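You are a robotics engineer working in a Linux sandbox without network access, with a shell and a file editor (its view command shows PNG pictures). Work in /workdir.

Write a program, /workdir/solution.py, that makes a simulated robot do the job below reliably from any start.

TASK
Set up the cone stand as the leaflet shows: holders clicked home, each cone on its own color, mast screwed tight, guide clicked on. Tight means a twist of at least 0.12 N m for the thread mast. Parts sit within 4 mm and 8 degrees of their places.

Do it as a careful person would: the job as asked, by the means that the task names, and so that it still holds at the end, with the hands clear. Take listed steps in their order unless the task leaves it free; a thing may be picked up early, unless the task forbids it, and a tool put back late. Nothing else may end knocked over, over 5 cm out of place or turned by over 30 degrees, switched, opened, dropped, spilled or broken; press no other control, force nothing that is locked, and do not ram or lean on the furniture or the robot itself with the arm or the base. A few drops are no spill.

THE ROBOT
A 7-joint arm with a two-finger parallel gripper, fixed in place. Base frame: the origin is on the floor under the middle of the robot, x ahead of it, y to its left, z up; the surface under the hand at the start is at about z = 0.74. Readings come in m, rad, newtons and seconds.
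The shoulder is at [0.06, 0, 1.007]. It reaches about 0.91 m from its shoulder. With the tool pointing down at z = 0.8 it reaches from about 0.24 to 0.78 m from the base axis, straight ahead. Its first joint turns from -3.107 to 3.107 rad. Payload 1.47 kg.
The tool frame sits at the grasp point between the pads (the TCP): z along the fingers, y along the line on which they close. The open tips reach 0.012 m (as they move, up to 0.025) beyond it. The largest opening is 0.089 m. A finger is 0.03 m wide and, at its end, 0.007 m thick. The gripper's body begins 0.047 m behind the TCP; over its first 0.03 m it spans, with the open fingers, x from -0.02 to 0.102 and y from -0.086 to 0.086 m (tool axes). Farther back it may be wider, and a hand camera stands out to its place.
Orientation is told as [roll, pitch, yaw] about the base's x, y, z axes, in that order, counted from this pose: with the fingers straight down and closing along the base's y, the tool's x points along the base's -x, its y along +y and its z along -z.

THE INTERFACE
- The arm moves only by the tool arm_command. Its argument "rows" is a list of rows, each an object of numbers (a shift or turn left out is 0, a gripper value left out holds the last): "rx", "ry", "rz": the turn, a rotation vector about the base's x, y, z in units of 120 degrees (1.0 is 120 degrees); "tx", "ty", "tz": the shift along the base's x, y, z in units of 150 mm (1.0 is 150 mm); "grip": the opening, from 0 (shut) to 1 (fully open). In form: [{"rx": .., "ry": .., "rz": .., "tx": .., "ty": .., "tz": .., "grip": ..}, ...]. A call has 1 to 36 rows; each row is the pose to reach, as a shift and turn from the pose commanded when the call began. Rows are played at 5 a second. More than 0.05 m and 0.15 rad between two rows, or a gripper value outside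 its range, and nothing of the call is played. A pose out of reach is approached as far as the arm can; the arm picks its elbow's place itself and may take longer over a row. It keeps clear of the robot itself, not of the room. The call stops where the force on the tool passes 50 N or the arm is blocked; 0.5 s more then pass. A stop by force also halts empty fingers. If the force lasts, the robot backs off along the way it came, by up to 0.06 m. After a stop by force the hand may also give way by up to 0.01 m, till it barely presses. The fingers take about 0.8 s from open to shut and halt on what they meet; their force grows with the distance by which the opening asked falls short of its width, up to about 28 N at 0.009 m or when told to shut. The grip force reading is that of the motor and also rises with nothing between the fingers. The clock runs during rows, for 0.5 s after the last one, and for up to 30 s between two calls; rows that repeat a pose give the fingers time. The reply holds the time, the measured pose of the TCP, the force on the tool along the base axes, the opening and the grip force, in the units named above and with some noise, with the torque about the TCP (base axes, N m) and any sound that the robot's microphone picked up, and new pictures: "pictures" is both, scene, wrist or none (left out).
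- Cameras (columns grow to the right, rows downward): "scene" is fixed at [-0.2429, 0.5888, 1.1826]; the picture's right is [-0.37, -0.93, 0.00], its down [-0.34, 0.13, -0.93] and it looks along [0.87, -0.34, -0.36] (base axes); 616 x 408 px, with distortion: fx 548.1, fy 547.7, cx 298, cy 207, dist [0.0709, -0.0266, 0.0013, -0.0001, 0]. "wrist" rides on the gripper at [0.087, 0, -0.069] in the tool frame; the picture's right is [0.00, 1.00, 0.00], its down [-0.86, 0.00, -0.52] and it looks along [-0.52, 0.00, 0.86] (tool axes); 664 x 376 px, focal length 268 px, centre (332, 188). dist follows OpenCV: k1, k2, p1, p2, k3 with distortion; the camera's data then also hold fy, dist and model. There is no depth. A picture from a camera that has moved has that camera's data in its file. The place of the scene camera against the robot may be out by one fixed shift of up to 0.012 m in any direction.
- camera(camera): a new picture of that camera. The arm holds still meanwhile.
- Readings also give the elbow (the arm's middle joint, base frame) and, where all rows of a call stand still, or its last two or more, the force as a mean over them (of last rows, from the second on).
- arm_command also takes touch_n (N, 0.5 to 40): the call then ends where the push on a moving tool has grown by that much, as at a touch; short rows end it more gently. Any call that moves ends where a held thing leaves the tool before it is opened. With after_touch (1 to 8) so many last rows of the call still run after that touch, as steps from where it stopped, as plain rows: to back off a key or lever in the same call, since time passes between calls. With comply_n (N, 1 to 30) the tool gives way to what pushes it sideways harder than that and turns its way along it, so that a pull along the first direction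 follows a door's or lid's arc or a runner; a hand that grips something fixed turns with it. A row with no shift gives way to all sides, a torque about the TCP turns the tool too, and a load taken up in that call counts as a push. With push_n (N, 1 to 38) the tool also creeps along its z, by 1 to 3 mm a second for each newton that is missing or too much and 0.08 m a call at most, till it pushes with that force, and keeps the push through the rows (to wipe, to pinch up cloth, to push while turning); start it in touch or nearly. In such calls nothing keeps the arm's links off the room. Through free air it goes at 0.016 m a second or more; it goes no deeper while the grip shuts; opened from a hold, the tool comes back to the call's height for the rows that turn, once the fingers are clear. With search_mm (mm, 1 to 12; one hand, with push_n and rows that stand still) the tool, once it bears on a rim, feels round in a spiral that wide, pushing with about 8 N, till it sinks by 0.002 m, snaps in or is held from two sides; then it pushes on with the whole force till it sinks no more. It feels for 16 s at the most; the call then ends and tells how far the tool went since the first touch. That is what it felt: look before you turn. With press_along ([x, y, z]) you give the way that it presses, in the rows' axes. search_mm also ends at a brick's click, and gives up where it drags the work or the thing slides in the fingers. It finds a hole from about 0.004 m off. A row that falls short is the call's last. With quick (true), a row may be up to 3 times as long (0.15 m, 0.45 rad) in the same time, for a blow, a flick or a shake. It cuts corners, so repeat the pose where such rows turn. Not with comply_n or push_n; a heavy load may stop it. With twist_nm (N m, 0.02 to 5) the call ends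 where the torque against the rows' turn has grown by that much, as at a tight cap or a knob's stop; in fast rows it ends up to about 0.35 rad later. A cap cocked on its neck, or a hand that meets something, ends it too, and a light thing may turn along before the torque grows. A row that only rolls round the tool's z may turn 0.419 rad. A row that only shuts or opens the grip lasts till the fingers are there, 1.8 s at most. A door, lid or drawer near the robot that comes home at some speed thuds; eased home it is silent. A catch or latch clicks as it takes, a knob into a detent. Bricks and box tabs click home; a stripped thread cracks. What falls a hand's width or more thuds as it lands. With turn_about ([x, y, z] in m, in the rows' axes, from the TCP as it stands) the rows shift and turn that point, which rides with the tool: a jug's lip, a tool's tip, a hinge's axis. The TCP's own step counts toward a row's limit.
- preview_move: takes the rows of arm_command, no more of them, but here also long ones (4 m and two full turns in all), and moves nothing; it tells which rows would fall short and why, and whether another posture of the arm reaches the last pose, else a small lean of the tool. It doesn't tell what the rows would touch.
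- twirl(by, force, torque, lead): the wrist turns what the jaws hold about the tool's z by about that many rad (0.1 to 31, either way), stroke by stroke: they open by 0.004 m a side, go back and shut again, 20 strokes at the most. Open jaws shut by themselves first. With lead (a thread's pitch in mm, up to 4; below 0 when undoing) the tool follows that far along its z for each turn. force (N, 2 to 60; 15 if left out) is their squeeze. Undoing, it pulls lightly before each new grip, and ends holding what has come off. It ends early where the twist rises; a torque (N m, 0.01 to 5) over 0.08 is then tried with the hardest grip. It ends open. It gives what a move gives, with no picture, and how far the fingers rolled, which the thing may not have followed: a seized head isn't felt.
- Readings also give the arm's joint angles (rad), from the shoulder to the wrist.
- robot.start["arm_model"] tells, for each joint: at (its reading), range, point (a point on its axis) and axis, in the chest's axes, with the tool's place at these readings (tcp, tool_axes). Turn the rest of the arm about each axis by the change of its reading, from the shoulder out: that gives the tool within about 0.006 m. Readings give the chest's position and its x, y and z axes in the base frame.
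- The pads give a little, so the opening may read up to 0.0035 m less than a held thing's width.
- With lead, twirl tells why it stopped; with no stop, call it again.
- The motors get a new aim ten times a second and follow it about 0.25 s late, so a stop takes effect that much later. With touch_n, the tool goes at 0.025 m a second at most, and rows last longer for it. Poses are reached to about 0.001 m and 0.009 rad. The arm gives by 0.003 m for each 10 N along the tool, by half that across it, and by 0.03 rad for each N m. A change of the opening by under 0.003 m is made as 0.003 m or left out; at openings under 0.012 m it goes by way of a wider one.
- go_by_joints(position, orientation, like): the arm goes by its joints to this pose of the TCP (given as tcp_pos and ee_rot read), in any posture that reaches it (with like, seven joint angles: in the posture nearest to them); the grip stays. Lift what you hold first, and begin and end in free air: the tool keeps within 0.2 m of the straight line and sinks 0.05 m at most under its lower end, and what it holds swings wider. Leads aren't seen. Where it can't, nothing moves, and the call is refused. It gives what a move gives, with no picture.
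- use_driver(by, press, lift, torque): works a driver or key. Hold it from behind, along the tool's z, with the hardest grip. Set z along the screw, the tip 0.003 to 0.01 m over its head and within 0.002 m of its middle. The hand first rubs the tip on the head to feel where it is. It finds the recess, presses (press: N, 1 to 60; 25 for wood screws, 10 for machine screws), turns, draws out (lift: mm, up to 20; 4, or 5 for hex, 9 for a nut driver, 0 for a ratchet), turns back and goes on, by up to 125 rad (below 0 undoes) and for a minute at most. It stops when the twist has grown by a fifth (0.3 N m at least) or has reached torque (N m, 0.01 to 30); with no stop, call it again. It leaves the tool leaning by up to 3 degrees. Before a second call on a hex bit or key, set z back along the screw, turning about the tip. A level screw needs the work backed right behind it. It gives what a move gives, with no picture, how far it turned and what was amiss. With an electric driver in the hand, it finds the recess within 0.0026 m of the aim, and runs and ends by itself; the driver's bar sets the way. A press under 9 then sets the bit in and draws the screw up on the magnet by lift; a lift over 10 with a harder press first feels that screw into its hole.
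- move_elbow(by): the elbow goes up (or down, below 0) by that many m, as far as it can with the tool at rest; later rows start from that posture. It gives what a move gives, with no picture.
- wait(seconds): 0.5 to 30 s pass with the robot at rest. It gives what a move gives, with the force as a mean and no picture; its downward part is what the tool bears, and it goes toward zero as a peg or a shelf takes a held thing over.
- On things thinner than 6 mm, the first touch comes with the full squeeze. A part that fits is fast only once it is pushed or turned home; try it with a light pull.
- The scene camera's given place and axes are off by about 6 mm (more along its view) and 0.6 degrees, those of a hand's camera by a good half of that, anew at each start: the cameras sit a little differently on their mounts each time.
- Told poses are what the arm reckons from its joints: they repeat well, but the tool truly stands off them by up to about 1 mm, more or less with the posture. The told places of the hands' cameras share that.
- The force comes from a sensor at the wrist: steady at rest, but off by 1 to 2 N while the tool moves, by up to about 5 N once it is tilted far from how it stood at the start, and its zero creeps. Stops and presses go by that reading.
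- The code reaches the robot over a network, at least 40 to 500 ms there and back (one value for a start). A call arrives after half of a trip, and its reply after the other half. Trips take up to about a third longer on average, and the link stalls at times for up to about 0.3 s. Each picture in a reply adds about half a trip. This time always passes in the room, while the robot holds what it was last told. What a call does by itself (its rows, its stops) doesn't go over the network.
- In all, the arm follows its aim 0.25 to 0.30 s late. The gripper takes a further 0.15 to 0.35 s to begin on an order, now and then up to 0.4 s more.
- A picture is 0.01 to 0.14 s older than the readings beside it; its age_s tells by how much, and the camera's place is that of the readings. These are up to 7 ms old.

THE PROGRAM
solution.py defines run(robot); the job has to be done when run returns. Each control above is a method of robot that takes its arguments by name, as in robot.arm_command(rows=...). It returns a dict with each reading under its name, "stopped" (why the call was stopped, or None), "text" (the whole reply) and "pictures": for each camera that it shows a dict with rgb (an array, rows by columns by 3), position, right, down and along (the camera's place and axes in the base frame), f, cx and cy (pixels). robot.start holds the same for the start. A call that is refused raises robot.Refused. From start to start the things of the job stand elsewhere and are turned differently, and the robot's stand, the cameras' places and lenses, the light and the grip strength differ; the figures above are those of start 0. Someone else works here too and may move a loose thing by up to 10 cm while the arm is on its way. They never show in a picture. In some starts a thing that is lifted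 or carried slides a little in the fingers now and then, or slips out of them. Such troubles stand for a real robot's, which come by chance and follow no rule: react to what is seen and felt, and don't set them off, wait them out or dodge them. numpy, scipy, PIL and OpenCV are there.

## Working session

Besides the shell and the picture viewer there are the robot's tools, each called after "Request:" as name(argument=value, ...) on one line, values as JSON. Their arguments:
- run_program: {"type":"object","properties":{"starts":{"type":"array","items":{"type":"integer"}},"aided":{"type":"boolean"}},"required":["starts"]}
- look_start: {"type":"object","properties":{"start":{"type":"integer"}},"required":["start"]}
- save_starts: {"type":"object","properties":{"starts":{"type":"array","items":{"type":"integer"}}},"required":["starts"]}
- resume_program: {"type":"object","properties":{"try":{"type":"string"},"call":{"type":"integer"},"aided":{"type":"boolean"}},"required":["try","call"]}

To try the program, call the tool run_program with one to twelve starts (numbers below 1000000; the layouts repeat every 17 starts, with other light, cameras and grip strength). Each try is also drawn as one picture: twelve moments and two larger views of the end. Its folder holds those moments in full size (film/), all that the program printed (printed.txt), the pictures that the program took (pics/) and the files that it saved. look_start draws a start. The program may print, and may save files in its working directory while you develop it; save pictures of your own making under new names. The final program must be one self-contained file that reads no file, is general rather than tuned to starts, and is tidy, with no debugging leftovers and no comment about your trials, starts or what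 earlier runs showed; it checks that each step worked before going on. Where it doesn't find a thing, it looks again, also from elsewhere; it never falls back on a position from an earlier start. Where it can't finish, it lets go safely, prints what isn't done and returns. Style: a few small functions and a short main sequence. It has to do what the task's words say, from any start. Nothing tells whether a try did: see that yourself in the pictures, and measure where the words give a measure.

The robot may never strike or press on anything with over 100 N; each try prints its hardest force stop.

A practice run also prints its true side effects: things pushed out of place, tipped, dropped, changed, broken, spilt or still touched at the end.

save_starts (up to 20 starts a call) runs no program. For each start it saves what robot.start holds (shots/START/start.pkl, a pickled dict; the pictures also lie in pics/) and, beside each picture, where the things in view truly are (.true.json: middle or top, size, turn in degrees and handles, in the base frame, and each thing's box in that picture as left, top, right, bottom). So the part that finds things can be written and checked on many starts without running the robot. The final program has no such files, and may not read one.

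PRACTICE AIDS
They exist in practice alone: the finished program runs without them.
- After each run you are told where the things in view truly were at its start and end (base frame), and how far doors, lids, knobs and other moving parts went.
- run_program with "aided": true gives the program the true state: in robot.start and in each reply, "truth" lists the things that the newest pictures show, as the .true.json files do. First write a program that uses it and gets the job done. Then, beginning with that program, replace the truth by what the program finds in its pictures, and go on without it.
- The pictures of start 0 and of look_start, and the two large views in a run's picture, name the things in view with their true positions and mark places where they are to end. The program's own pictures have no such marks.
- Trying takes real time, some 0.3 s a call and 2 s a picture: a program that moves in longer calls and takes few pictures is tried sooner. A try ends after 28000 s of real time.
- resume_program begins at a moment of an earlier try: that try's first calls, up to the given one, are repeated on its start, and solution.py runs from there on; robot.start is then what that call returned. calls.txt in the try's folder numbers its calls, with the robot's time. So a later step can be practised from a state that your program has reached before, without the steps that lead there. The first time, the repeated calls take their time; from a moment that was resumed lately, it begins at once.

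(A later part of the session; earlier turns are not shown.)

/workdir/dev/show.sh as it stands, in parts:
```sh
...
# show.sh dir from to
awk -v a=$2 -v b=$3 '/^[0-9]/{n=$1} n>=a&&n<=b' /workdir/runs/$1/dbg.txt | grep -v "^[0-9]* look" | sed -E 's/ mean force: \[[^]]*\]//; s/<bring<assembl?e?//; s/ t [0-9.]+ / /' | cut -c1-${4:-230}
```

Request:
run_program(starts=[400,401,402,403,404,405,406,407,408,409,410,411])

```text
start 400: the program ran to its end; ended at 1022 s after 424 calls; force stops 2, the hardest at 50 N; side effects: none; picture: runs/044_start400/film.png
truly, at the start (base frame, m): cone stand base middle [0.413, 0.383, 0.765], turned -140.0 degrees; yellow serger cone middle [0.373, 0.186, 0.787], turned -60.0 degrees; green serger cone middle [0.743, 0.106, 0.787], turned 167.0 degrees; red serger cone middle [0.337, 0.566, 0.787], turned -21.0 degrees; blue serger cone middle [0.202, 0.489, 0.787], turned -45.0 degrees; thread mast middle [0.703, 0.245, 0.835], turned -122.0 degrees; thread guide middle [0.589, 0.181, 0.754], turned -86.0 degrees; cone holder middle [0.24, 0.35, 0.755], turned 101.0 degrees; cone holder middle [0.463, 0.551, 0.755], turned -72.0 degrees; cone holder middle [0.58, 0.446, 0.755], turned -93.0 degrees; cone holder middle [0.675, 0.05, 0.755], turned 65.0 degrees; thumb nut middle [0.7, -0.064, 0.747], turned -135.0 degrees; satin ribbon roll middle [0.771, 0.007, 0.752], turned -135.0 degrees; mast block middle [0.703, 0.245, 0.76], turned -32.0 degrees; white reel flange middle [0.778, -0.113, 0.751], turned -135.0 degrees
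truly, at the end (base frame, m): cone stand base middle [0.413, 0.383, 0.765], turned -140.0 degrees; yellow serger cone middle [0.42, 0.456, 0.804], turned -33.0 degrees; green serger cone middle [0.487, 0.377, 0.804], turned -168.0 degrees; red serger cone middle [0.407, 0.31, 0.804], turned -41.0 degrees; blue serger cone middle [0.34, 0.39, 0.804], turned -63.0 degrees; thread mast middle [0.413, 0.383, 0.847], turned -97.0 degrees; thread guide middle [0.413, 0.383, 0.936], turned -79.0 degrees
Looking again: the guide is not where it was.
The cone stand is set up.

start 401: the program ran to its end; ended at 1082 s after 476 calls; force stops 0; side effects: none; picture: runs/044_start401/film.png
truly, at the start (base frame, m): cone stand base middle [0.596, 0.294, 0.765], turned 138.0 degrees; yellow serger cone middle [0.645, 0.112, 0.787], turned -19.0 degrees; green serger cone middle [0.811, 0.215, 0.787], turned -133.0 degrees; red serger cone middle [0.467, 0.444, 0.787], turned 75.0 degrees; blue serger cone middle [0.53, 0.137, 0.787], turned -105.0 degrees; thread mast middle [0.849, 0.115, 0.835], turned -148.0 degrees; thread guide middle [0.754, -0.01, 0.754], turned 38.0 degrees; cone holder middle [0.358, 0.27, 0.755], turned 128.0 degrees; cone holder middle [0.511, 0.539, 0.755], turned 111.0 degrees; cone holder middle [0.411, 0.496, 0.755], turned 51.0 degrees; cone holder middle [0.607, 0.019, 0.755], turned -130.0 degrees
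truly, at the end (base frame, m): cone stand base middle [0.595, 0.294, 0.765], turned 138.0 degrees; yellow serger cone middle [0.668, 0.298, 0.804], turned -15.0 degrees; green serger cone middle [0.598, 0.22, 0.804], turned -115.0 degrees; red serger cone middle [0.521, 0.29, 0.804], turned 62.0 degrees; blue serger cone middle [0.591, 0.367, 0.804], turned -86.0 degrees; thread mast middle [0.595, 0.294, 0.847], turned -124.0 degrees; thread guide middle [0.595, 0.294, 0.936], turned 76.0 degrees
Looking again: the holder is no longer in the hand.
Looking again: the guide is no longer in the hand.
The cone stand is set up.

start 402: the program ran to its end; ended at 1149 s after 423 calls; force stops 0; side effects: none; picture: runs/044_start402/film.png
truly, at the start (base frame, m): cone stand base middle [0.344, 0.343, 0.765], turned -49.0 degrees; yellow serger cone middle [0.425, 0.191, 0.787], turned -133.0 degrees; green serger cone middle [0.748, 0.3, 0.787], turned 114.0 degrees; red serger cone middle [0.172, 0.552, 0.787], turned 99.0 degrees; blue serger cone middle [0.521, 0.407, 0.787], turned 142.0 degrees; thread mast middle [0.578, 0.161, 0.835], turned -112.0 degrees; thread guide middle [0.589, 0.338, 0.754], turned -136.0 degrees; cone holder middle [0.208, 0.265, 0.755], turned -150.0 degrees; cone holder middle [0.329, 0.616, 0.755], turned -35.0 degrees; cone holder middle [0.252, 0.501, 0.755], turned 135.0 degrees; cone holder middle [0.358, 0.152, 0.755], turned 3.0 degrees; leaflet middle [0.6, 0.598, 0.873], turned -54.0 degrees; mast block middle [0.578, 0.161, 0.76], turned -22.0 degrees
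truly, at the end (base frame, m): cone stand base middle [0.344, 0.343, 0.765], turned -49.0 degrees; yellow serger cone middle [0.271, 0.347, 0.804], turned -104.0 degrees; green serger cone middle [0.349, 0.416, 0.804], turned 141.0 degrees; red serger cone middle [0.418, 0.338, 0.804], turned 64.0 degrees; blue serger cone middle [0.34, 0.27, 0.804], turned 139.0 degrees; thread mast middle [0.344, 0.343, 0.847], turned -66.0 degrees; thread guide middle [0.344, 0.343, 0.936], turned -109.0 degrees
Looking again: the holder is not where it was.
The cone stand is set up.

start 403: the program ran to its end; ended at 1046 s after 430 calls; force stops 0; side effects: none; picture: runs/044_start403/film.png
truly, at the start (base frame, m): cone stand base middle [0.506, 0.239, 0.765], turned -45.0 degrees; yellow serger cone middle [0.637, 0.131, 0.787], turned 110.0 degrees; green serger cone middle [0.749, 0.034, 0.787], turned -146.0 degrees; red serger cone middle [0.508, 0.499, 0.787], turned 145.0 degrees; blue serger cone middle [0.395, 0.533, 0.787], turned 101.0 degrees; thread mast middle [0.851, 0.128, 0.835], turned -110.0 degrees; thread guide middle [0.763, 0.233, 0.754], turned -131.0 degrees; cone holder middle [0.377, 0.158, 0.755], turned -161.0 degrees; cone holder middle [0.348, 0.437, 0.755], turned 78.0 degrees; cone holder middle [0.443, 0.376, 0.755], turned -159.0 degrees; cone holder middle [0.669, 0.302, 0.755], turned 18.0 degrees
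truly, at the end (base frame, m): cone stand base middle [0.504, 0.239, 0.765], turned -44.0 degrees; yellow serger cone middle [0.431, 0.238, 0.804], turned 127.0 degrees; green serger cone middle [0.504, 0.313, 0.804], turned -115.0 degrees; red serger cone middle [0.578, 0.24, 0.804], turned 131.0 degrees; blue serger cone middle [0.505, 0.166, 0.804], turned 56.0 degrees; thread mast middle [0.504, 0.239, 0.847], turned -89.0 degrees; thread guide middle [0.504, 0.239, 0.936], turned -112.0 degrees
Looking again: the holder is no longer in the hand.
The cone stand is set up.

start 404: the program ran to its end; ended at 958 s after 386 calls; force stops 0; side effects: none; picture: runs/044_start404/film.png
truly, at the start (base frame, m): cone stand base middle [0.51, 0.366, 0.765], turned -54.0 degrees; yellow serger cone middle [0.701, 0.411, 0.787], turned -172.0 degrees; green serger cone middle [0.582, 0.075, 0.787], turned -132.0 degrees; red serger cone middle [0.384, 0.609, 0.787], turned 147.0 degrees; blue serger cone middle [0.328, 0.466, 0.787], turned 73.0 degrees; thread mast middle [0.809, 0.26, 0.835], turned -157.0 degrees; thread guide middle [0.605, 0.208, 0.754], turned 140.0 degrees; cone holder middle [0.466, 0.189, 0.755], turned -22.0 degrees; cone holder middle [0.284, 0.349, 0.755], turned -29.0 degrees; cone holder middle [0.239, 0.522, 0.755], turned -22.0 degrees; cone holder middle [0.743, 0.174, 0.755], turned -22.0 degrees
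truly, at the end (base frame, m): cone stand base middle [0.51, 0.365, 0.765], turned -54.0 degrees; yellow serger cone middle [0.436, 0.377, 0.804], turned -166.0 degrees; green serger cone middle [0.522, 0.438, 0.804], turned -97.0 degrees; red serger cone middle [0.582, 0.354, 0.804], turned 122.0 degrees; blue serger cone middle [0.497, 0.293, 0.804], turned 49.0 degrees; thread mast middle [0.51, 0.365, 0.847], turned -133.0 degrees; thread guide middle [0.51, 0.365, 0.936], turned -178.0 degrees
The cone stand is set up.

start 405: the program ran to its end; ended at 866 s after 345 calls; force stops 0; side effects: none; picture: runs/044_start405/film.png
truly, at the start (base frame, m): cone stand base middle [0.428, 0.262, 0.765], turned -46.0 degrees; yellow serger cone middle [0.746, 0.127, 0.787], turned 101.0 degrees; green serger cone middle [0.652, 0.032, 0.787], turned 149.0 degrees; red serger cone middle [0.184, 0.365, 0.787], turned -98.0 degrees; blue serger cone middle [0.36, 0.442, 0.787], turned -164.0 degrees; thread mast middle [0.602, 0.108, 0.835], turned -124.0 degrees; thread guide middle [0.683, 0.214, 0.754], turned -140.0 degrees; cone holder middle [0.339, 0.154, 0.755], turned -61.0 degrees; cone holder middle [0.262, 0.224, 0.755], turned -5.0 degrees; cone holder middle [0.598, 0.349, 0.755], turned -31.0 degrees; cone holder middle [0.466, 0.001, 0.755], turned -31.0 degrees
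truly, at the end (base frame, m): cone stand base middle [0.428, 0.262, 0.765], turned -46.0 degrees; yellow serger cone middle [0.355, 0.262, 0.804], turned 129.0 degrees; green serger cone middle [0.43, 0.336, 0.804], turned -153.0 degrees; red serger cone middle [0.502, 0.26, 0.804], turned -144.0 degrees; blue serger cone middle [0.427, 0.188, 0.804], turned 165.0 degrees; thread mast middle [0.428, 0.262, 0.847], turned -108.0 degrees; thread guide middle [0.428, 0.262, 0.936], turned -107.0 degrees
The cone stand is set up.

start 406: the program ran to its end; ended at 1095 s after 467 calls; force stops 0; side effects: none; picture: runs/044_start406/film.png
truly, at the start (base frame, m): cone stand base middle [0.415, 0.268, 0.765], turned -48.0 degrees; yellow serger cone middle [0.506, 0.134, 0.787], turned 31.0 degrees; green serger cone middle [0.594, -0.07, 0.787], turned -8.0 degrees; red serger cone middle [0.316, 0.426, 0.787], turned 159.0 degrees; blue serger cone middle [0.263, 0.52, 0.787], turned -98.0 degrees; thread mast middle [0.673, 0.128, 0.835], turned -133.0 degrees; thread guide middle [0.638, 0.229, 0.754], turned -136.0 degrees; cone holder middle [0.211, 0.405, 0.755], turned 145.0 degrees; cone holder middle [0.516, 0.379, 0.755], turned 119.0 degrees; cone holder middle [0.198, 0.31, 0.755], turned -113.0 degrees; cone holder middle [0.569, 0.045, 0.755], turned -68.0 degrees; mast block middle [0.673, 0.128, 0.76], turned -43.0 degrees
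truly, at the end (base frame, m): cone stand base middle [0.414, 0.268, 0.765], turned -48.0 degrees; yellow serger cone middle [0.341, 0.273, 0.804], turned 59.0 degrees; green serger cone middle [0.419, 0.342, 0.804], turned 49.0 degrees; red serger cone middle [0.487, 0.264, 0.804], turned 126.0 degrees; blue serger cone middle [0.41, 0.195, 0.804], turned -147.0 degrees; thread mast middle [0.414, 0.268, 0.847], turned -104.0 degrees; thread guide middle [0.414, 0.268, 0.936], turned -112.0 degrees
Looking again: the base was not found.
Looking again: the base was not found.
The cone stand is set up.

start 407: the program ran to its end; ended at 1050 s after 421 calls; force stops 1, the hardest at 83 N; side effects: none; picture: runs/044_start407/film.png
truly, at the start (base frame, m): cone stand base middle [0.495, 0.196, 0.765], turned -47.0 degrees; yellow serger cone middle [0.732, -0.051, 0.787], turned 30.0 degrees; green serger cone middle [0.611, -0.034, 0.787], turned -143.0 degrees; red serger cone middle [0.226, 0.393, 0.787], turned -158.0 degrees; blue serger cone middle [0.588, 0.334, 0.787], turned 54.0 degrees; thread mast middle [0.781, 0.07, 0.835], turned -130.0 degrees; thread guide middle [0.693, 0.13, 0.754], turned -144.0 degrees; cone holder middle [0.243, 0.28, 0.755], turned 155.0 degrees; cone holder middle [0.442, 0.471, 0.755], turned -80.0 degrees; cone holder middle [0.4, 0.301, 0.755], turned -139.0 degrees; cone holder middle [0.513, 0.007, 0.755], turned -5.0 degrees; mast block middle [0.781, 0.069, 0.76], turned -40.0 degrees
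truly, at the end (base frame, m): cone stand base middle [0.495, 0.196, 0.765], turned -47.0 degrees; yellow serger cone middle [0.421, 0.198, 0.804], turned 58.0 degrees; green serger cone middle [0.496, 0.268, 0.804], turned -115.0 degrees; red serger cone middle [0.569, 0.193, 0.804], turned 170.0 degrees; blue serger cone middle [0.492, 0.122, 0.804], turned 34.0 degrees; thread mast middle [0.495, 0.196, 0.847], turned -98.0 degrees; thread guide middle [0.495, 0.196, 0.936], turned -166.0 degrees
Looking again: the blue cone is no longer in the hand.
The cone stand is set up.

start 408: the program ran to its end; ended at 1020 s after 389 calls; force stops 0; side effects: none; picture: runs/044_start408/film.png
truly, at the start (base frame, m): cone stand base middle [0.548, 0.424, 0.765], turned 133.0 degrees; yellow serger cone middle [0.717, 0.081, 0.787], turned 8.0 degrees; green serger cone middle [0.529, 0.145, 0.787], turned 119.0 degrees; red serger cone middle [0.32, 0.515, 0.787], turned 33.0 degrees; blue serger cone middle [0.519, 0.617, 0.787], turned 47.0 degrees; thread mast middle [0.66, 0.158, 0.835], turned -114.0 degrees; thread guide middle [0.681, 0.299, 0.754], turned -131.0 degrees; cone holder middle [0.356, 0.299, 0.755], turned 129.0 degrees; cone holder middle [0.384, 0.348, 0.755], turned -132.0 degrees; cone holder middle [0.388, 0.219, 0.755], turned 137.0 degrees; cone holder middle [0.577, 0.239, 0.755], turned -55.0 degrees
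truly, at the end (base frame, m): cone stand base middle [0.548, 0.424, 0.765], turned 133.0 degrees; yellow serger cone middle [0.621, 0.421, 0.804], turned -24.0 degrees; green serger cone middle [0.546, 0.35, 0.804], turned 132.0 degrees; red serger cone middle [0.475, 0.427, 0.804], turned 17.0 degrees; blue serger cone middle [0.551, 0.497, 0.804], turned 29.0 degrees; thread mast middle [0.548, 0.424, 0.847], turned -82.0 degrees; thread guide middle [0.548, 0.424, 0.936], turned -106.0 degrees
The cone stand is set up.

start 409: the program ran to its end; ended at 1031 s after 393 calls; force stops 0; side effects: none; picture: runs/044_start409/film.png
truly, at the start (base frame, m): cone stand base middle [0.53, 0.233, 0.765], turned -45.0 degrees; yellow serger cone middle [0.368, 0.183, 0.787], turned -171.0 degrees; green serger cone middle [0.626, 0.041, 0.787], turned 143.0 degrees; red serger cone middle [0.419, 0.379, 0.787], turned -50.0 degrees; blue serger cone middle [0.349, 0.322, 0.787], turned -151.0 degrees; thread mast middle [0.77, 0.054, 0.835], turned -160.0 degrees; thread guide middle [0.751, 0.209, 0.754], turned -142.0 degrees; cone holder middle [0.653, 0.335, 0.755], turned 39.0 degrees; cone holder middle [0.57, 0.478, 0.755], turned 107.0 degrees; cone holder middle [0.41, 0.529, 0.755], turned -168.0 degrees; cone holder middle [0.44, 0.112, 0.755], turned -63.0 degrees
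truly, at the end (base frame, m): cone stand base middle [0.527, 0.232, 0.765], turned -46.0 degrees; yellow serger cone middle [0.454, 0.233, 0.804], turned -174.0 degrees; green serger cone middle [0.529, 0.306, 0.804], turned 173.0 degrees; red serger cone middle [0.6, 0.232, 0.804], turned -66.0 degrees; blue serger cone middle [0.526, 0.159, 0.804], turned 176.0 degrees; thread mast middle [0.527, 0.232, 0.847], turned -127.0 degrees; thread guide middle [0.527, 0.232, 0.936], turned -105.0 degrees
The cone stand is set up.

start 410: the program ran to its end; ended at 1123 s after 454 calls; force stops 0; side effects: none; picture: runs/044_start410/film.png
truly, at the start (base frame, m): cone stand base middle [0.424, 0.269, 0.765], turned -45.0 degrees; yellow serger cone middle [0.505, 0.086, 0.787], turned 84.0 degrees; green serger cone middle [0.626, -0.04, 0.787], turned -82.0 degrees; red serger cone middle [0.158, 0.418, 0.787], turned -164.0 degrees; blue serger cone middle [0.383, 0.471, 0.787], turned -128.0 degrees; thread mast middle [0.588, 0.185, 0.835], turned -102.0 degrees; thread guide middle [0.644, 0.302, 0.754], turned 138.0 degrees; cone holder middle [0.224, 0.337, 0.755], turned -115.0 degrees; cone holder middle [0.397, 0.095, 0.755], turned 102.0 degrees; cone holder middle [0.242, 0.214, 0.755], turned -111.0 degrees; cone holder middle [0.767, 0.079, 0.755], turned 104.0 degrees; mast block middle [0.588, 0.185, 0.76], turned -12.0 degrees
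truly, at the end (base frame, m): cone stand base middle [0.421, 0.267, 0.765], turned -44.0 degrees; yellow serger cone middle [0.348, 0.265, 0.804], turned 115.0 degrees; green serger cone middle [0.42, 0.34, 0.804], turned -34.0 degrees; red serger cone middle [0.495, 0.268, 0.804], turned 152.0 degrees; blue serger cone middle [0.423, 0.193, 0.804], turned -158.0 degrees; thread mast middle [0.421, 0.267, 0.847], turned -83.0 degrees; thread guide middle [0.421, 0.267, 0.936], turned 138.0 degrees
Looking again: the fingers did not close on the holder.
The cone stand is set up.

start 411: the program ran to its end; ended at 1615 s after 629 calls; force stops 0; side effects: none; picture: runs/044_start411/film.png
truly, at the start (base frame, m): cone stand base middle [0.477, 0.14, 0.765], turned -46.0 degrees; yellow serger cone middle [0.675, -0.035, 0.787], turned -55.0 degrees; green serger cone middle [0.591, -0.072, 0.787], turned 111.0 degrees; red serger cone middle [0.337, 0.439, 0.787], turned -70.0 degrees; blue serger cone middle [0.384, 0.352, 0.787], turned 109.0 degrees; thread mast middle [0.848, 0.061, 0.835], turned -106.0 degrees; thread guide middle [0.737, 0.116, 0.754], turned -142.0 degrees; cone holder middle [0.553, 0.283, 0.755], turned 34.0 degrees; cone holder middle [0.279, 0.269, 0.755], turned -140.0 degrees; cone holder middle [0.675, 0.222, 0.755], turned 88.0 degrees; cone holder middle [0.766, -0.006, 0.755], turned -125.0 degrees
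truly, at the end (base frame, m): cone stand base middle [0.475, 0.14, 0.765], turned -46.0 degrees; yellow serger cone middle [0.401, 0.141, 0.804], turned -30.0 degrees; green serger cone middle [0.476, 0.213, 0.804], turned -122.0 degrees; red serger cone middle [0.548, 0.138, 0.804], turned -100.0 degrees; blue serger cone middle [0.473, 0.066, 0.804], turned 78.0 degrees; thread mast middle [0.475, 0.14, 0.847], turned -92.0 degrees; thread guide middle [0.475, 0.14, 0.936], turned -168.0 degrees
Looking again: the holder is no longer in the hand.
Looking again: the red cone is not where it was.
Looking again: the green cone is no longer in the hand.
Looking again: the green cone is no longer in the hand.
Looking again: the guide is no longer in the hand.
The cone stand is set up.
```

```bash
cd /workdir/runs; head -c 1200 044_start407/calls.txt; echo; grep -n -i "limit\|force" 044_start407/calls.txt | head; ls 044_start407; ls 044_start406/pics | grep png | head -60 | tr '\n' ' '
```

```text
1 0.1 s preview_move
2 2.8 s arm_command
3 6.1 s go_by_joints
4 8.2 s arm_command
5 8.5 s preview_move
6 10.6 s arm_command
7 11.5 s arm_command
8 11.9 s preview_move
9 16.0 s arm_command
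10 16.9 s arm_command
11 17.3 s preview_move
12 20.6 s arm_command
13 21.5 s arm_command
14 21.9 s preview_move
15 25.4 s arm_command
16 26.3 s arm_command
17 26.6 s preview_move
18 29.9 s arm_command
19 30.9 s arm_command
20 31.2 s preview_move
21 34.7 s arm_command
22 35.6 s arm_command
23 35.9 s preview_move
24 39.2 s arm_command
25 40.1 s arm_command
26 40.5 s preview_move
27 43.6 s arm_command
28 44.5 s arm_command
29 44.8 s preview_move
30 47.9 s arm_command
31 48.8 s arm_command
32 49.2 s preview_move
33 52.7 s arm_command
34 53.6 s arm_command
35 53.9 s preview_move
36 57.4 s arm_command
37 58.3 s arm_command
38 58.7 s preview_move
39 62.0 s arm_command
40 62.9 s arm_command
41 63.4 s preview_move
42 69.5 s arm_command
43 73.0 s arm_command
44 74.0 s arm_command
45 74.3 s preview_move
46 79.2 s arm_command
47 80.1 s arm_command
48 80.5 s preview_move
49 85.3 s arm_command
50 86.3 s arm_command
51 86.6 s preview_move
52 91.5 s arm_command
53 92.4 s arm_command
54 123.3 s arm_command
55 123.
calls.txt
film
film.png
pics
printed.txt
solution.py
000_scene.png 000_wrist.png 008_wrist.png 012_wrist.png 016_wrist.png 021_wrist.png 026_wrist.png 031_wrist.png 040_wrist.png 048_wrist.png 052_wrist.png 056_wrist.png 061_wrist.png 066_wrist.png 071_wrist.png 076_wrist.png 084_wrist.png 088_wrist.png 091_wrist.png 095_wrist.png 098_wrist.png 103_wrist.png 106_wrist.png 110_wrist.png 113_wrist.png 116_wrist.png 120_wrist.png 123_wrist.png 126_wrist.png 130_wrist.png 133_wrist.png 136_wrist.png 141_wrist.png 144_wrist.png 148_wrist.png 151_wrist.png 157_wrist.png 177_wrist.png 184_wrist.png 187_wrist.png 192_wrist.png 197_wrist.png 216_wrist.png 223_wrist.png 225_wrist.png 231_wrist.png 236_wrist.png 255_wrist.png 273_wrist.png 281_wrist.png 283_wrist.png 288_wrist.png 296_wrist.png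 312_wrist.png 331_wrist.png 338_wrist.png 340_wrist.png 347_wrist.png 351_wrist.png 358_wrist.png 
```

View /workdir/runs/044_start407/film.png

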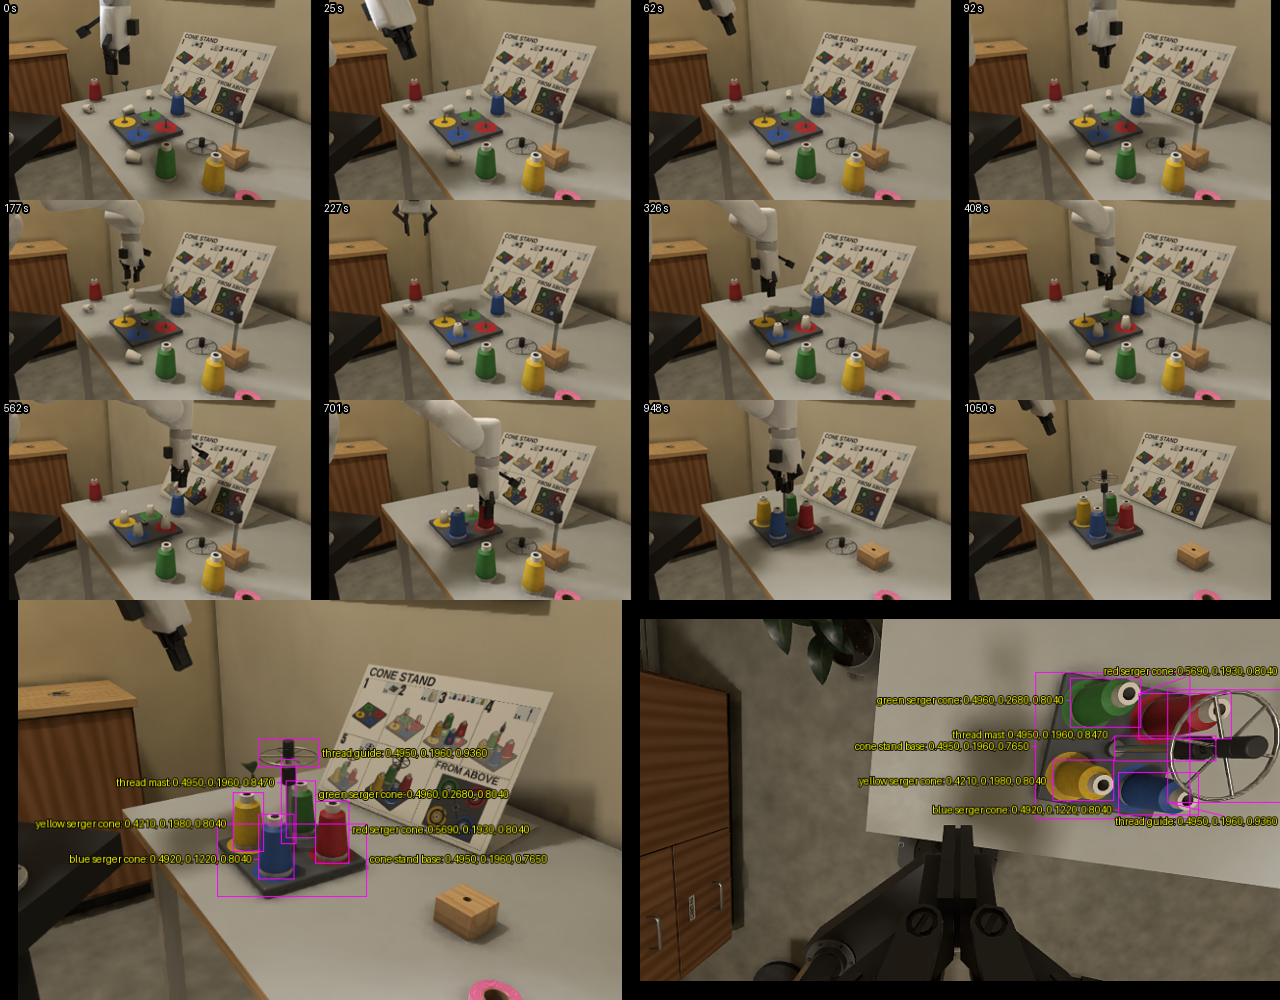

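```bash
cd /workdir/dev; cp wrapper_solution.py /workdir/solution.py; cat config
```

```text
{'maxtrouble':14}
```

Request:
run_program(starts=[407,406,410])

```text
start 407: the program ran to its end; ended at 1099 s after 449 calls; force stops 1, the hardest at 50 N; side effects: none; picture: runs/045_start407/film.png
truly, at the start (base frame, m): cone stand base middle [0.495, 0.196, 0.765], turned -47.0 degrees; yellow serger cone middle [0.732, -0.051, 0.787], turned 30.0 degrees; green serger cone middle [0.611, -0.034, 0.787], turned -143.0 degrees; red serger cone middle [0.226, 0.393, 0.787], turned -158.0 degrees; blue serger cone middle [0.588, 0.334, 0.787], turned 54.0 degrees; thread mast middle [0.781, 0.07, 0.835], turned -130.0 degrees; thread guide middle [0.693, 0.13, 0.754], turned -144.0 degrees; cone holder middle [0.243, 0.28, 0.755], turned 155.0 degrees; cone holder middle [0.442, 0.471, 0.755], turned -80.0 degrees; cone holder middle [0.4, 0.301, 0.755], turned -139.0 degrees; cone holder middle [0.513, 0.007, 0.755], turned -5.0 degrees; mast block middle [0.781, 0.069, 0.76], turned -40.0 degrees
truly, at the end (base frame, m): cone stand base middle [0.494, 0.195, 0.765], turned -47.0 degrees; yellow serger cone middle [0.422, 0.198, 0.804], turned 54.0 degrees; green serger cone middle [0.497, 0.269, 0.804], turned -116.0 degrees; red serger cone middle [0.568, 0.193, 0.804], turned -177.0 degrees; blue serger cone middle [0.491, 0.122, 0.804], turned 35.0 degrees; thread mast middle [0.494, 0.195, 0.847], turned -100.0 degrees; thread guide middle [0.494, 0.195, 0.936], turned -108.0 degrees
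[255] Looking again: the red cone is no longer in the hand.
[449] The cone stand is set up.

start 406: the program ran to its end; ended at 1072 s after 457 calls; force stops 1, the hardest at 50 N; side effects: none; picture: runs/045_start406/film.png
truly, at the start (base frame, m): cone stand base middle [0.415, 0.268, 0.765], turned -48.0 degrees; yellow serger cone middle [0.506, 0.134, 0.787], turned 31.0 degrees; green serger cone middle [0.594, -0.07, 0.787], turned -8.0 degrees; red serger cone middle [0.316, 0.426, 0.787], turned 159.0 degrees; blue serger cone middle [0.263, 0.52, 0.787], turned -98.0 degrees; thread mast middle [0.673, 0.128, 0.835], turned -133.0 degrees; thread guide middle [0.638, 0.229, 0.754], turned -136.0 degrees; cone holder middle [0.211, 0.405, 0.755], turned 145.0 degrees; cone holder middle [0.516, 0.379, 0.755], turned 119.0 degrees; cone holder middle [0.198, 0.31, 0.755], turned -113.0 degrees; cone holder middle [0.569, 0.045, 0.755], turned -68.0 degrees; mast block middle [0.673, 0.128, 0.76], turned -43.0 degrees
truly, at the end (base frame, m): cone stand base middle [0.413, 0.267, 0.765], turned -48.0 degrees; yellow serger cone middle [0.34, 0.271, 0.804], turned 59.0 degrees; green serger cone middle [0.417, 0.34, 0.804], turned 50.0 degrees; red serger cone middle [0.486, 0.263, 0.804], turned 127.0 degrees; blue serger cone middle [0.41, 0.193, 0.804], turned -146.0 degrees; thread mast middle [0.413, 0.267, 0.847], turned -106.0 degrees; thread guide middle [0.413, 0.267, 0.936], turned -110.0 degrees
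[107] Looking again: the holder is not where it was.
[457] The cone stand is set up.

start 410: the program ran to its end; ended at 1055 s after 413 calls; force stops 0; side effects: none; picture: runs/045_start410/film.png
truly, at the start (base frame, m): cone stand base middle [0.424, 0.269, 0.765], turned -45.0 degrees; yellow serger cone middle [0.505, 0.086, 0.787], turned 84.0 degrees; green serger cone middle [0.626, -0.04, 0.787], turned -82.0 degrees; red serger cone middle [0.158, 0.418, 0.787], turned -164.0 degrees; blue serger cone middle [0.383, 0.471, 0.787], turned -128.0 degrees; thread mast middle [0.588, 0.185, 0.835], turned -102.0 degrees; thread guide middle [0.644, 0.302, 0.754], turned 138.0 degrees; cone holder middle [0.224, 0.337, 0.755], turned -115.0 degrees; cone holder middle [0.397, 0.095, 0.755], turned 102.0 degrees; cone holder middle [0.242, 0.214, 0.755], turned -111.0 degrees; cone holder middle [0.767, 0.079, 0.755], turned 104.0 degrees; mast block middle [0.588, 0.185, 0.76], turned -12.0 degrees
truly, at the end (base frame, m): cone stand base middle [0.422, 0.268, 0.765], turned -45.0 degrees; yellow serger cone middle [0.348, 0.268, 0.804], turned 114.0 degrees; green serger cone middle [0.421, 0.341, 0.804], turned -36.0 degrees; red serger cone middle [0.495, 0.268, 0.804], turned 150.0 degrees; blue serger cone middle [0.422, 0.194, 0.804], turned -158.0 degrees; thread mast middle [0.422, 0.268, 0.847], turned -84.0 degrees; thread guide middle [0.422, 0.268, 0.936], turned 139.0 degrees
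[413] The cone stand is set up.
```

```bash
cd /workdir/runs; cp /workdir/dev/sol.py /workdir/solution.py; for s in 407 406 410; do echo == $s; grep -E "feel<press|passed its limit" 045_start$s/dbg.txt | sed -E 's/ mean force: \[[^]]*\]//; s/<bring<assembl?e?//; s/q357.*\] //; s/stops so far.* N stopped/stopped/' | cut -c1-190; done; echo; grep -E "fit (measure_base|calibrate) base|feel<press|feel<insert|twirl|tighten" 045_start410/dbg.txt | sed -E 's/ mean force: \[[^]]*\]//; s/<bring<assembl?e?//; s/q357.*//' | cut -c1-130
```

```text
== 407
84 ask<feel<press 35 {'touch_n': 28} t 202.1 [0.4917, 0.1226, 0.7986] F [-2.6, -1.2, 4.2] w 0.0304 28.3 stopped in row 15: TOUCH
85 ask<feel<press 35 {'touch_n': 36} t 207.2 [0.492, 0.1227, 0.7819] F [-3.3, -0.8, 2.4] w 0.0304 28.2 heard: snap stopped in row 22: TOUCH
123 ask<feel<press 35 {'touch_n': 28} t 302.3 [0.5691, 0.1943, 0.7851] F [-0.3, 0.4, 0.8] w 0.0304 27.8 heard: snap stopped in row 26: TOUCH
172 ask<feel<press 35 {'touch_n': 28} t 422.5 [0.4966, 0.2696, 0.7851] F [-3.5, -1.1, 0.7] w 0.0304 27.8 heard: snap stopped in row 26: TOUCH
216 ask<feel<press 35 {'touch_n': 28} t 527.7 [0.4211, 0.1989, 0.7846] F [-1.3, -0.7, 0.4] w 0.0304 27.9 stopped in row 28: TOUCH
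217 ask<feel<press 30 {'touch_n': 36} t 531.5 [0.4206, 0.1985, 0.7846] F [1.3, -0.4, -0.8] w 0.0304 27.6 stopped in row 15: TOUCH
218 ask<feel<press 34 {'touch_n': 40} t 535.5 [0.4202, 0.1984, 0.7845] F [-0.1, -0.9, 0.2] w 0.0304 28.1 stopped in row 17: the force on the tool passed its limit at 50 N (the readings are f
226 ask<feel<press<click_home<fasten<assemble 27 {'touch_n': 28} t 553.1 [0.4206, 0.1997, 0.8216] F [0.3, 0.2, 1.1] w 0.0 21.0 heard: snap stopped in row 15: TOUCH
411 ask<feel<press 27 {'touch_n': 28} t 1036.9 [0.4966, 0.1979, 0.9575] F [-0.4, 0.1, 1.5] w 0.0177 27.9 stopped in row 17: TOUCH
412 ask<feel<press 34 {'touch_n': 36} t 1042.9 [0.4964, 0.1988, 0.9512] F [1.3, 1.0, 0.8] w 0.0177 27.5 heard: snap stopped in row 26: TOUCH
== 406
83 ask<feel<press 35 {'touch_n': 28} t 186.5 [0.4086, 0.1932, 0.7847] F [-3.1, -0.9, 2.9] w 0.0304 28.2 heard: snap stopped in row 19: TOUCH
157 ask<feel<press 35 {'touch_n': 28} t 340.2 [0.4841, 0.2609, 0.7864] F [-1.3, -0.2, 0.5] w 0.0307 27.9 heard: snap stopped in row 23: TOUCH
207 ask<feel<press 35 {'touch_n': 28} t 457.6 [0.4193, 0.341, 0.782] F [-0.8, 0.1, 0.3] w 0.0326 28.2 heard: snap stopped in row 26: TOUCH
262 ask<feel<press 35 {'touch_n': 28} t 585.1 [0.3399, 0.2694, 0.7909] F [0.8, 0.1, -8.6] w 0.0304 27.9 stopped in row 17: TOUCH
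263 ask<feel<press 35 {'touch_n': 36} t 588.0 [0.3395, 0.271, 0.7845] F [-2.4, -4.5, 1.8] w 0.0304 27.9 stopped in row 12: the force on the tool passed its limit at 50 N (the readings are fr
264 ask<feel<press 34 {'touch_n': 40} t 590.0 [0.3395, 0.2706, 0.7845] F [-3.8, -5.2, 4.5] w 0.0304 28.0 stopped in row 7: TOUCH
272 ask<feel<press<click_home<fasten<assemble 27 {'touch_n': 28} t 606.8 [0.341, 0.2708, 0.8217] F [-0.4, 0.5, 0.5] w 0.0 22.3 heard: snap stopped in row 12: TOUCH
419 ask<feel<press 26 {'touch_n': 28} t 1016.9 [0.4149, 0.2678, 0.9529] F [0.6, 0.6, 1.3] w 0.0176 27.7 stopped in row 21: TOUCH
420 ask<feel<press 29 {'touch_n': 36} t 1021.3 [0.4146, 0.2679, 0.9513] F [1.1, 1.7, 0.3] w 0.0176 27.6 heard: snap stopped in row 19: TOUCH
== 410
86 ask<feel<press 35 {'touch_n': 28} t 197.2 [0.4239, 0.195, 0.782] F [-0.4, -0.1, -0.2] w 0.0328 27.8 heard: snap stopped in row 23: TOUCH
125 ask<feel<press 35 {'touch_n': 28} t 292.9 [0.4975, 0.2684, 0.793] F [-2.6, -1.6, 5.2] w 0.0304 27.5 stopped in row 23: TOUCH
126 ask<feel<press 35 {'touch_n': 36} t 297.6 [0.4966, 0.2677, 0.7846] F [0.4, 0.4, 1.0] w 0.0304 27.9 stopped in row 20: TOUCH
127 ask<feel<press 34 {'touch_n': 40} t 301.7 [0.4966, 0.2676, 0.7846] F [-1.0, -0.9, 2.7] w 0.0304 27.5 stopped in row 17: TOUCH
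135 ask<feel<press<click_home<fasten<assemble 30 {'touch_n': 28} t 319.3 [0.498, 0.2687, 0.8215] F [-0.8, -1.0, 2.7] w 0.0 21.8 heard: snap stopped in row 17: TOUCH
192 ask<feel<press 35 {'touch_n': 28} t 463.1 [0.426, 0.3443, 0.7823] F [-2.2, 0.0, 1.3] w 0.0304 27.7 stopped in row 29: TOUCH
193 ask<feel<press 30 {'touch_n': 36} t 467.1 [0.4258, 0.3442, 0.7823] F [-1.6, 2.3, 0.5] w 0.0304 27.9 stopped in row 17: TOUCH
194 ask<feel<press 33 {'touch_n': 40} t 471.7 [0.4251, 0.3437, 0.7821] F [-3.3, 1.0, 1.6] w 0.0304 27.6 stopped in row 20: TOUCH
202 ask<feel<press<click_home<fasten<assemble 29 {'touch_n': 28} t 489.4 [0.4247, 0.3425, 0.8214] F [-0.4, 0.2, 0.7] w 0.0 22.0 heard: snap stopped in row 17: TOUCH
250 ask<feel<press 35 {'touch_n': 28} t 608.9 [0.3501, 0.2684, 0.7868] F [-0.9, 0.3, -8.6] w 0.0304 28.2 stopped in row 21: TOUCH
251 ask<feel<press 34 {'touch_n': 36} t 613.5 [0.3502, 0.2696, 0.7821] F [-6.3, -1.3, -0.9] w 0.0304 28.3 stopped in row 20: TOUCH
252 ask<feel<press 33 {'touch_n': 40} t 616.9 [0.3503, 0.2695, 0.7822] F [-7.1, -2.6, 1.0] w 0.0304 28.4 stopped in row 14: TOUCH
260 ask<feel<press<click_home<fasten<assemble 29 {'touch_n': 28} t 634.9 [0.3502, 0.2682, 0.8215] F [-0.8, 0.6, 1.4] w 0.0 22.1 heard: snap stopped in row 15: TOUCH
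375 ask<feel<press 27 {'touch_n': 28} t 995.4 [0.4223, 0.2679, 0.955] F [-2.0, -0.1, 1.4] w 0.0177 27.9 stopped in row 16: TOUCH
376 ask<feel<press 33 {'touch_n': 36} t 1000.4 [0.423, 0.2682, 0.9514] F [-2.6, -0.2, 1.6] w 0.0177 27.9 heard: snap stopped in row 22: TOUCH

    fit calibrate base [0.4242 0.2691 0.7568] d [-0.8 -0.9 -0.2] turn 0.0 tilt 0.0 q 0.90
    fit measure_base base [0.4242 0.2691 0.7568] d [ 0. -0.  0.] turn 0.0 tilt 0.0 q 0.90
    fit measure_base base [0.424  0.269  0.7568] d [-0.1 -0.2  0. ] turn 0.0 tilt 0.0 q 0.96
    fit measure_base base [0.4239 0.2692 0.7568] d [-0.1  0.3  0. ] turn 0.0 tilt 0.0 q 0.97
85 ask<feel<insert 32 {'touch_n': 10} t 192.0 [0.4233, 0.1944, 0.7982] F [-0.4, 0.1, -0.1] w 0.0328 27.7 
86 ask<feel<press 35 {'touch_n': 28} t 197.2 [0.4239, 0.195, 0.782] F [-0.4, -0.1, -0.2] w 0.0328 27.8 
    fit measure_base base [0.424  0.2693 0.7568] d [0.1 0.1 0. ] turn 0.0 tilt 0.0 q 0.95
    fit measure_base base [0.424  0.2692 0.7568] d [-0. -0.  0.] turn 0.0 tilt 0.0 q 0.94
124 ask<feel<insert 32 {'touch_n': 10} t 287.8 [0.4951, 0.2666, 0.8052] F [0.2, 1.0, -1.7] w 0.0328 27.2 
125 ask<feel<press 35 {'touch_n': 28} t 292.9 [0.4975, 0.2684, 0.793] F [-2.6, -1.6, 5.2] w 0.0304 27.5 
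126 ask<feel<press 35 {'touch_n': 36} t 297.6 [0.4966, 0.2677, 0.7846] F [0.4, 0.4, 1.0] w 0.0304 27.9 
127 ask<feel<press 34 {'touch_n': 40} t 301.7 [0.4966, 0.2676, 0.7846] F [-1.0, -0.9, 2.7] w 0.0304 27.5 
135 ask<feel<press<click_home<fasten<assemble 30 {'touch_n': 28} t 319.3 [0.498, 0.2687, 0.8215] F [-0.8, -1.0, 2.7] w 0.0 21.8 
    fit measure_base base [0.4233 0.2687 0.7568] d [-0.7 -0.5  0. ] turn 0.0 tilt 0.0 q 0.98
    fit measure_base base [0.4232 0.2686 0.7568] d [-0.1 -0.1  0. ] turn 0.0 tilt 0.0 q 1.00
191 ask<feel<insert 32 {'touch_n': 10} t 456.6 [0.4239, 0.3418, 0.8064] F [-1.6, -0.5, 3.2] w 0.0328 28.0 
192 ask<feel<press 35 {'touch_n': 28} t 463.1 [0.426, 0.3443, 0.7823] F [-2.2, 0.0, 1.3] w 0.0304 27.7 
193 ask<feel<press 30 {'touch_n': 36} t 467.1 [0.4258, 0.3442, 0.7823] F [-1.6, 2.3, 0.5] w 0.0304 27.9 
194 ask<feel<press 33 {'touch_n': 40} t 471.7 [0.4251, 0.3437, 0.7821] F [-3.3, 1.0, 1.6] w 0.0304 27.6 
202 ask<feel<press<click_home<fasten<assemble 29 {'touch_n': 28} t 489.4 [0.4247, 0.3425, 0.8214] F [-0.4, 0.2, 0.7] w 0.0 22.0 
    fit measure_base base [0.4223 0.268  0.7568] d [-0.9 -0.6  0. ] turn 0.0 tilt 0.0 q 0.97
    fit measure_base base [0.4224 0.2677 0.7568] d [ 0.1 -0.3  0. ] turn 0.0 tilt 0.0 q 0.96
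249 ask<feel<insert 32 {'touch_n': 10} t 604.0 [0.349, 0.2668, 0.8039] F [0.0, 0.9, -2.6] w 0.0328 27.9 
250 ask<feel<press 35 {'touch_n': 28} t 608.9 [0.3501, 0.2684, 0.7868] F [-0.9, 0.3, -8.6] w 0.0304 28.2 
251 ask<feel<press 34 {'touch_n': 36} t 613.5 [0.3502, 0.2696, 0.7821] F [-6.3, -1.3, -0.9] w 0.0304 28.3 
252 ask<feel<press 33 {'touch_n': 40} t 616.9 [0.3503, 0.2695, 0.7822] F [-7.1, -2.6, 1.0] w 0.0304 28.4 
260 ask<feel<press<click_home<fasten<assemble 29 {'touch_n': 28} t 634.9 [0.3502, 0.2682, 0.8215] F [-0.8, 0.6, 1.4] w 0.0 22.1 
    fit measure_base base [0.4215 0.2681 0.7568] d [-0.9  0.3  0. ] turn 0.0 tilt 0.0 q 0.98
    fit measure_base base [0.4212 0.2683 0.7568] d [-0.3  0.2  0. ] turn 0.0 tilt 0.0 q 0.98
276 ask<feel<insert 35 {'touch_n': 5} t 669.4 [0.4223, 0.1943, 0.826] F [-0.4, 0.6, 0.4] w 0.0473 27.1 
    fit measure_base base [0.4214 0.2682 0.7568] d [ 0.2 -0.1  0. ] turn 0.0 tilt 0.0 q 1.00
    fit measure_base base [0.4212 0.2681 0.7568] d [-0.2 -0.1  0. ] turn 0.0 tilt 0.0 q 0.99
293 ask<feel<insert 35 {'touch_n': 5} t 707.3 [0.4951, 0.2679, 0.8264] F [-0.4, 0.6, 0.2] w 0.0461 27.2 
    fit measure_base base [0.4213 0.2682 0.7568] d [0.1 0.1 0. ] turn 0.0 tilt 0.0 q 0.97
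    fit measure_base base [0.4213 0.268  0.7568] d [-0.  -0.2  0. ] turn 0.0 tilt 0.0 q 0.98
311 ask<feel<insert 35 {'touch_n': 5} t 748.9 [0.4209, 0.3406, 0.8271] F [-0.6, 0.6, 0.3] w 0.0467 27.8 
    fit measure_base base [0.4212 0.2681 0.7568] d [-0.   0.2  0. ] turn 0.0 tilt 0.0 q 0.99
    fit measure_base base [0.4212 0.2684 0.7568] d [-0.1  0.3  0. ] turn 0.0 tilt 0.0 q 0.99
328 ask<feel<insert 35 {'touch_n': 5} t 785.9 [0.3482, 0.2676, 0.8268] F [-0.6, 0.7, 0.1] w 0.0444 27.6 
    fit measure_base base [0.4212 0.2681 0.7568] d [ 0.  -0.3  0. ] turn 0.0 tilt 0.0 q 1.00
    fit measure_base base [0.4214 0.268  0.7568] d [ 0.2 -0.   0. ] turn 0.0 tilt 0.0 q 1.00
345 ask<feel<insert 27 {'touch_n': 4} t 820.5 [0.4219, 0.2677, 0.9075] F [-0.2, 0.9, -0.2] w 0.0219 27.6 
349 ask<grip<reach_for<tighten<fasten<assemble 2  t 826.2 [0.4226, 0.2674, 0.978] F [-0.6, 0.7, -0.1] w 0.036 0.1 
351 ask<travel<reach_for<tighten<fasten<assemble 8  t 828.6 [0.4213, 0.2679, 0.9812] F [-0.8, 0.8, -0.2] w 0.036 0.0 
352 ask<look<spot_it<reach_for<tighten<fasten<as 1 {'pictures': 'wrist'} t 829.5 [0.4213, 0.2679, 0.9812] F [-0.8, 0.8, -0.2] w 0.
353 ask<move<reach_for<tighten<fasten<assemble 3  t 830.9 [0.4213, 0.2685, 0.9675] F [-0.6, 0.8, -0.1] w 0.0355 0.1 
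354 ask<feel<reach_for<tighten<fasten<assemble 18 {'touch_n': 5} t 835.2 [0.4214, 0.2687, 0.9073] F [-0.7, 0.8, -0.1] w 0.0355 0.1
355 ask<tighten<fasten<assemble 0 {'by': 25, 'force': 15, 'torque': 0.2, 'lead': 1.25} t 899.5 [0.4214, 0.2676, 0.9031] F [-0.9, 0
356 ask<tighten<fasten<assemble 0 {'by': 25, 'force': 15, 'torque': 0.2, 'lead': 1.25} t 944.5 [0.4216, 0.2673, 0.902] F [-0.8, 0.
357 ask<tighten<fasten<assemble 0 {'by': 25, 'force': 15, 'torque': 0.2, 'lead': 1.25} t 956.8 [0.4216, 0.2677, 0.9021] F [-0.9, 0
358 ask<grip<let_go<tighten<fasten<assemble 2  t 958.2 [0.4216, 0.2677, 0.9021] F [-1.0, 0.9, 0.1] w 0.0464 0.1 
359 ask<move<let_go<tighten<fasten<assemble 7  t 960.3 [0.4211, 0.2681, 0.9723] F [-0.9, 0.9, 0.1] w 0.0464 0.2 
    fit measure_base base [0.4215 0.2681 0.7568] d [0.1 0.1 0. ] turn 0.0 tilt 0.0 q 0.93
    fit measure_base base [0.4213 0.2681 0.7568] d [-0.1 -0.1  0. ] turn 0.0 tilt 0.0 q 0.91
373 ask<feel<insert 19 {'touch_n': 15} t 990.5 [0.4224, 0.2678, 0.955] F [-5.2, -1.8, 10.0] w 0.0177 27.3 
374 ask<feel<insert 2  t 991.5 [0.4224, 0.2678, 0.9553] F [-1.4, 0.5, 1.1] w 0.0177 28.6 
375 ask<feel<press 27 {'touch_n': 28} t 995.4 [0.4223, 0.2679, 0.955] F [-2.0, -0.1, 1.4] w 0.0177 27.9 
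376 ask<feel<press 33 {'touch_n': 36} t 1000.4 [0.423, 0.2682, 0.9514] F [-2.6, -0.2, 1.6] w 0.0177 27.9 
    fit measure_base base [0.4214 0.2681 0.7568] d [0.1 0.1 0. ] turn 0.0 tilt 0.0 q 0.89
```

```bash
cd /workdir/runs/044_start406; cat printed.txt; python3 - <<'E'
import cv2,glob,numpy as np
fs=sorted(glob.glob('pics/*_wrist.png'))[:20]
ims=[cv2.resize(cv2.imread(f),(332,188)) for f in fs]
for im,f in zip(ims,fs): cv2.putText(im,f[5:8],(3,15),0,.5,(0,255,255),1)
cv2.imwrite('/workdir/dev/m406.png',np.vstack([np.hstack(ims[i:i+4]) for i in range(0,20,4)]))
E
```

```text
Looking again: the base was not found.
Looking again: the base was not found.
The cone stand is set up.
```

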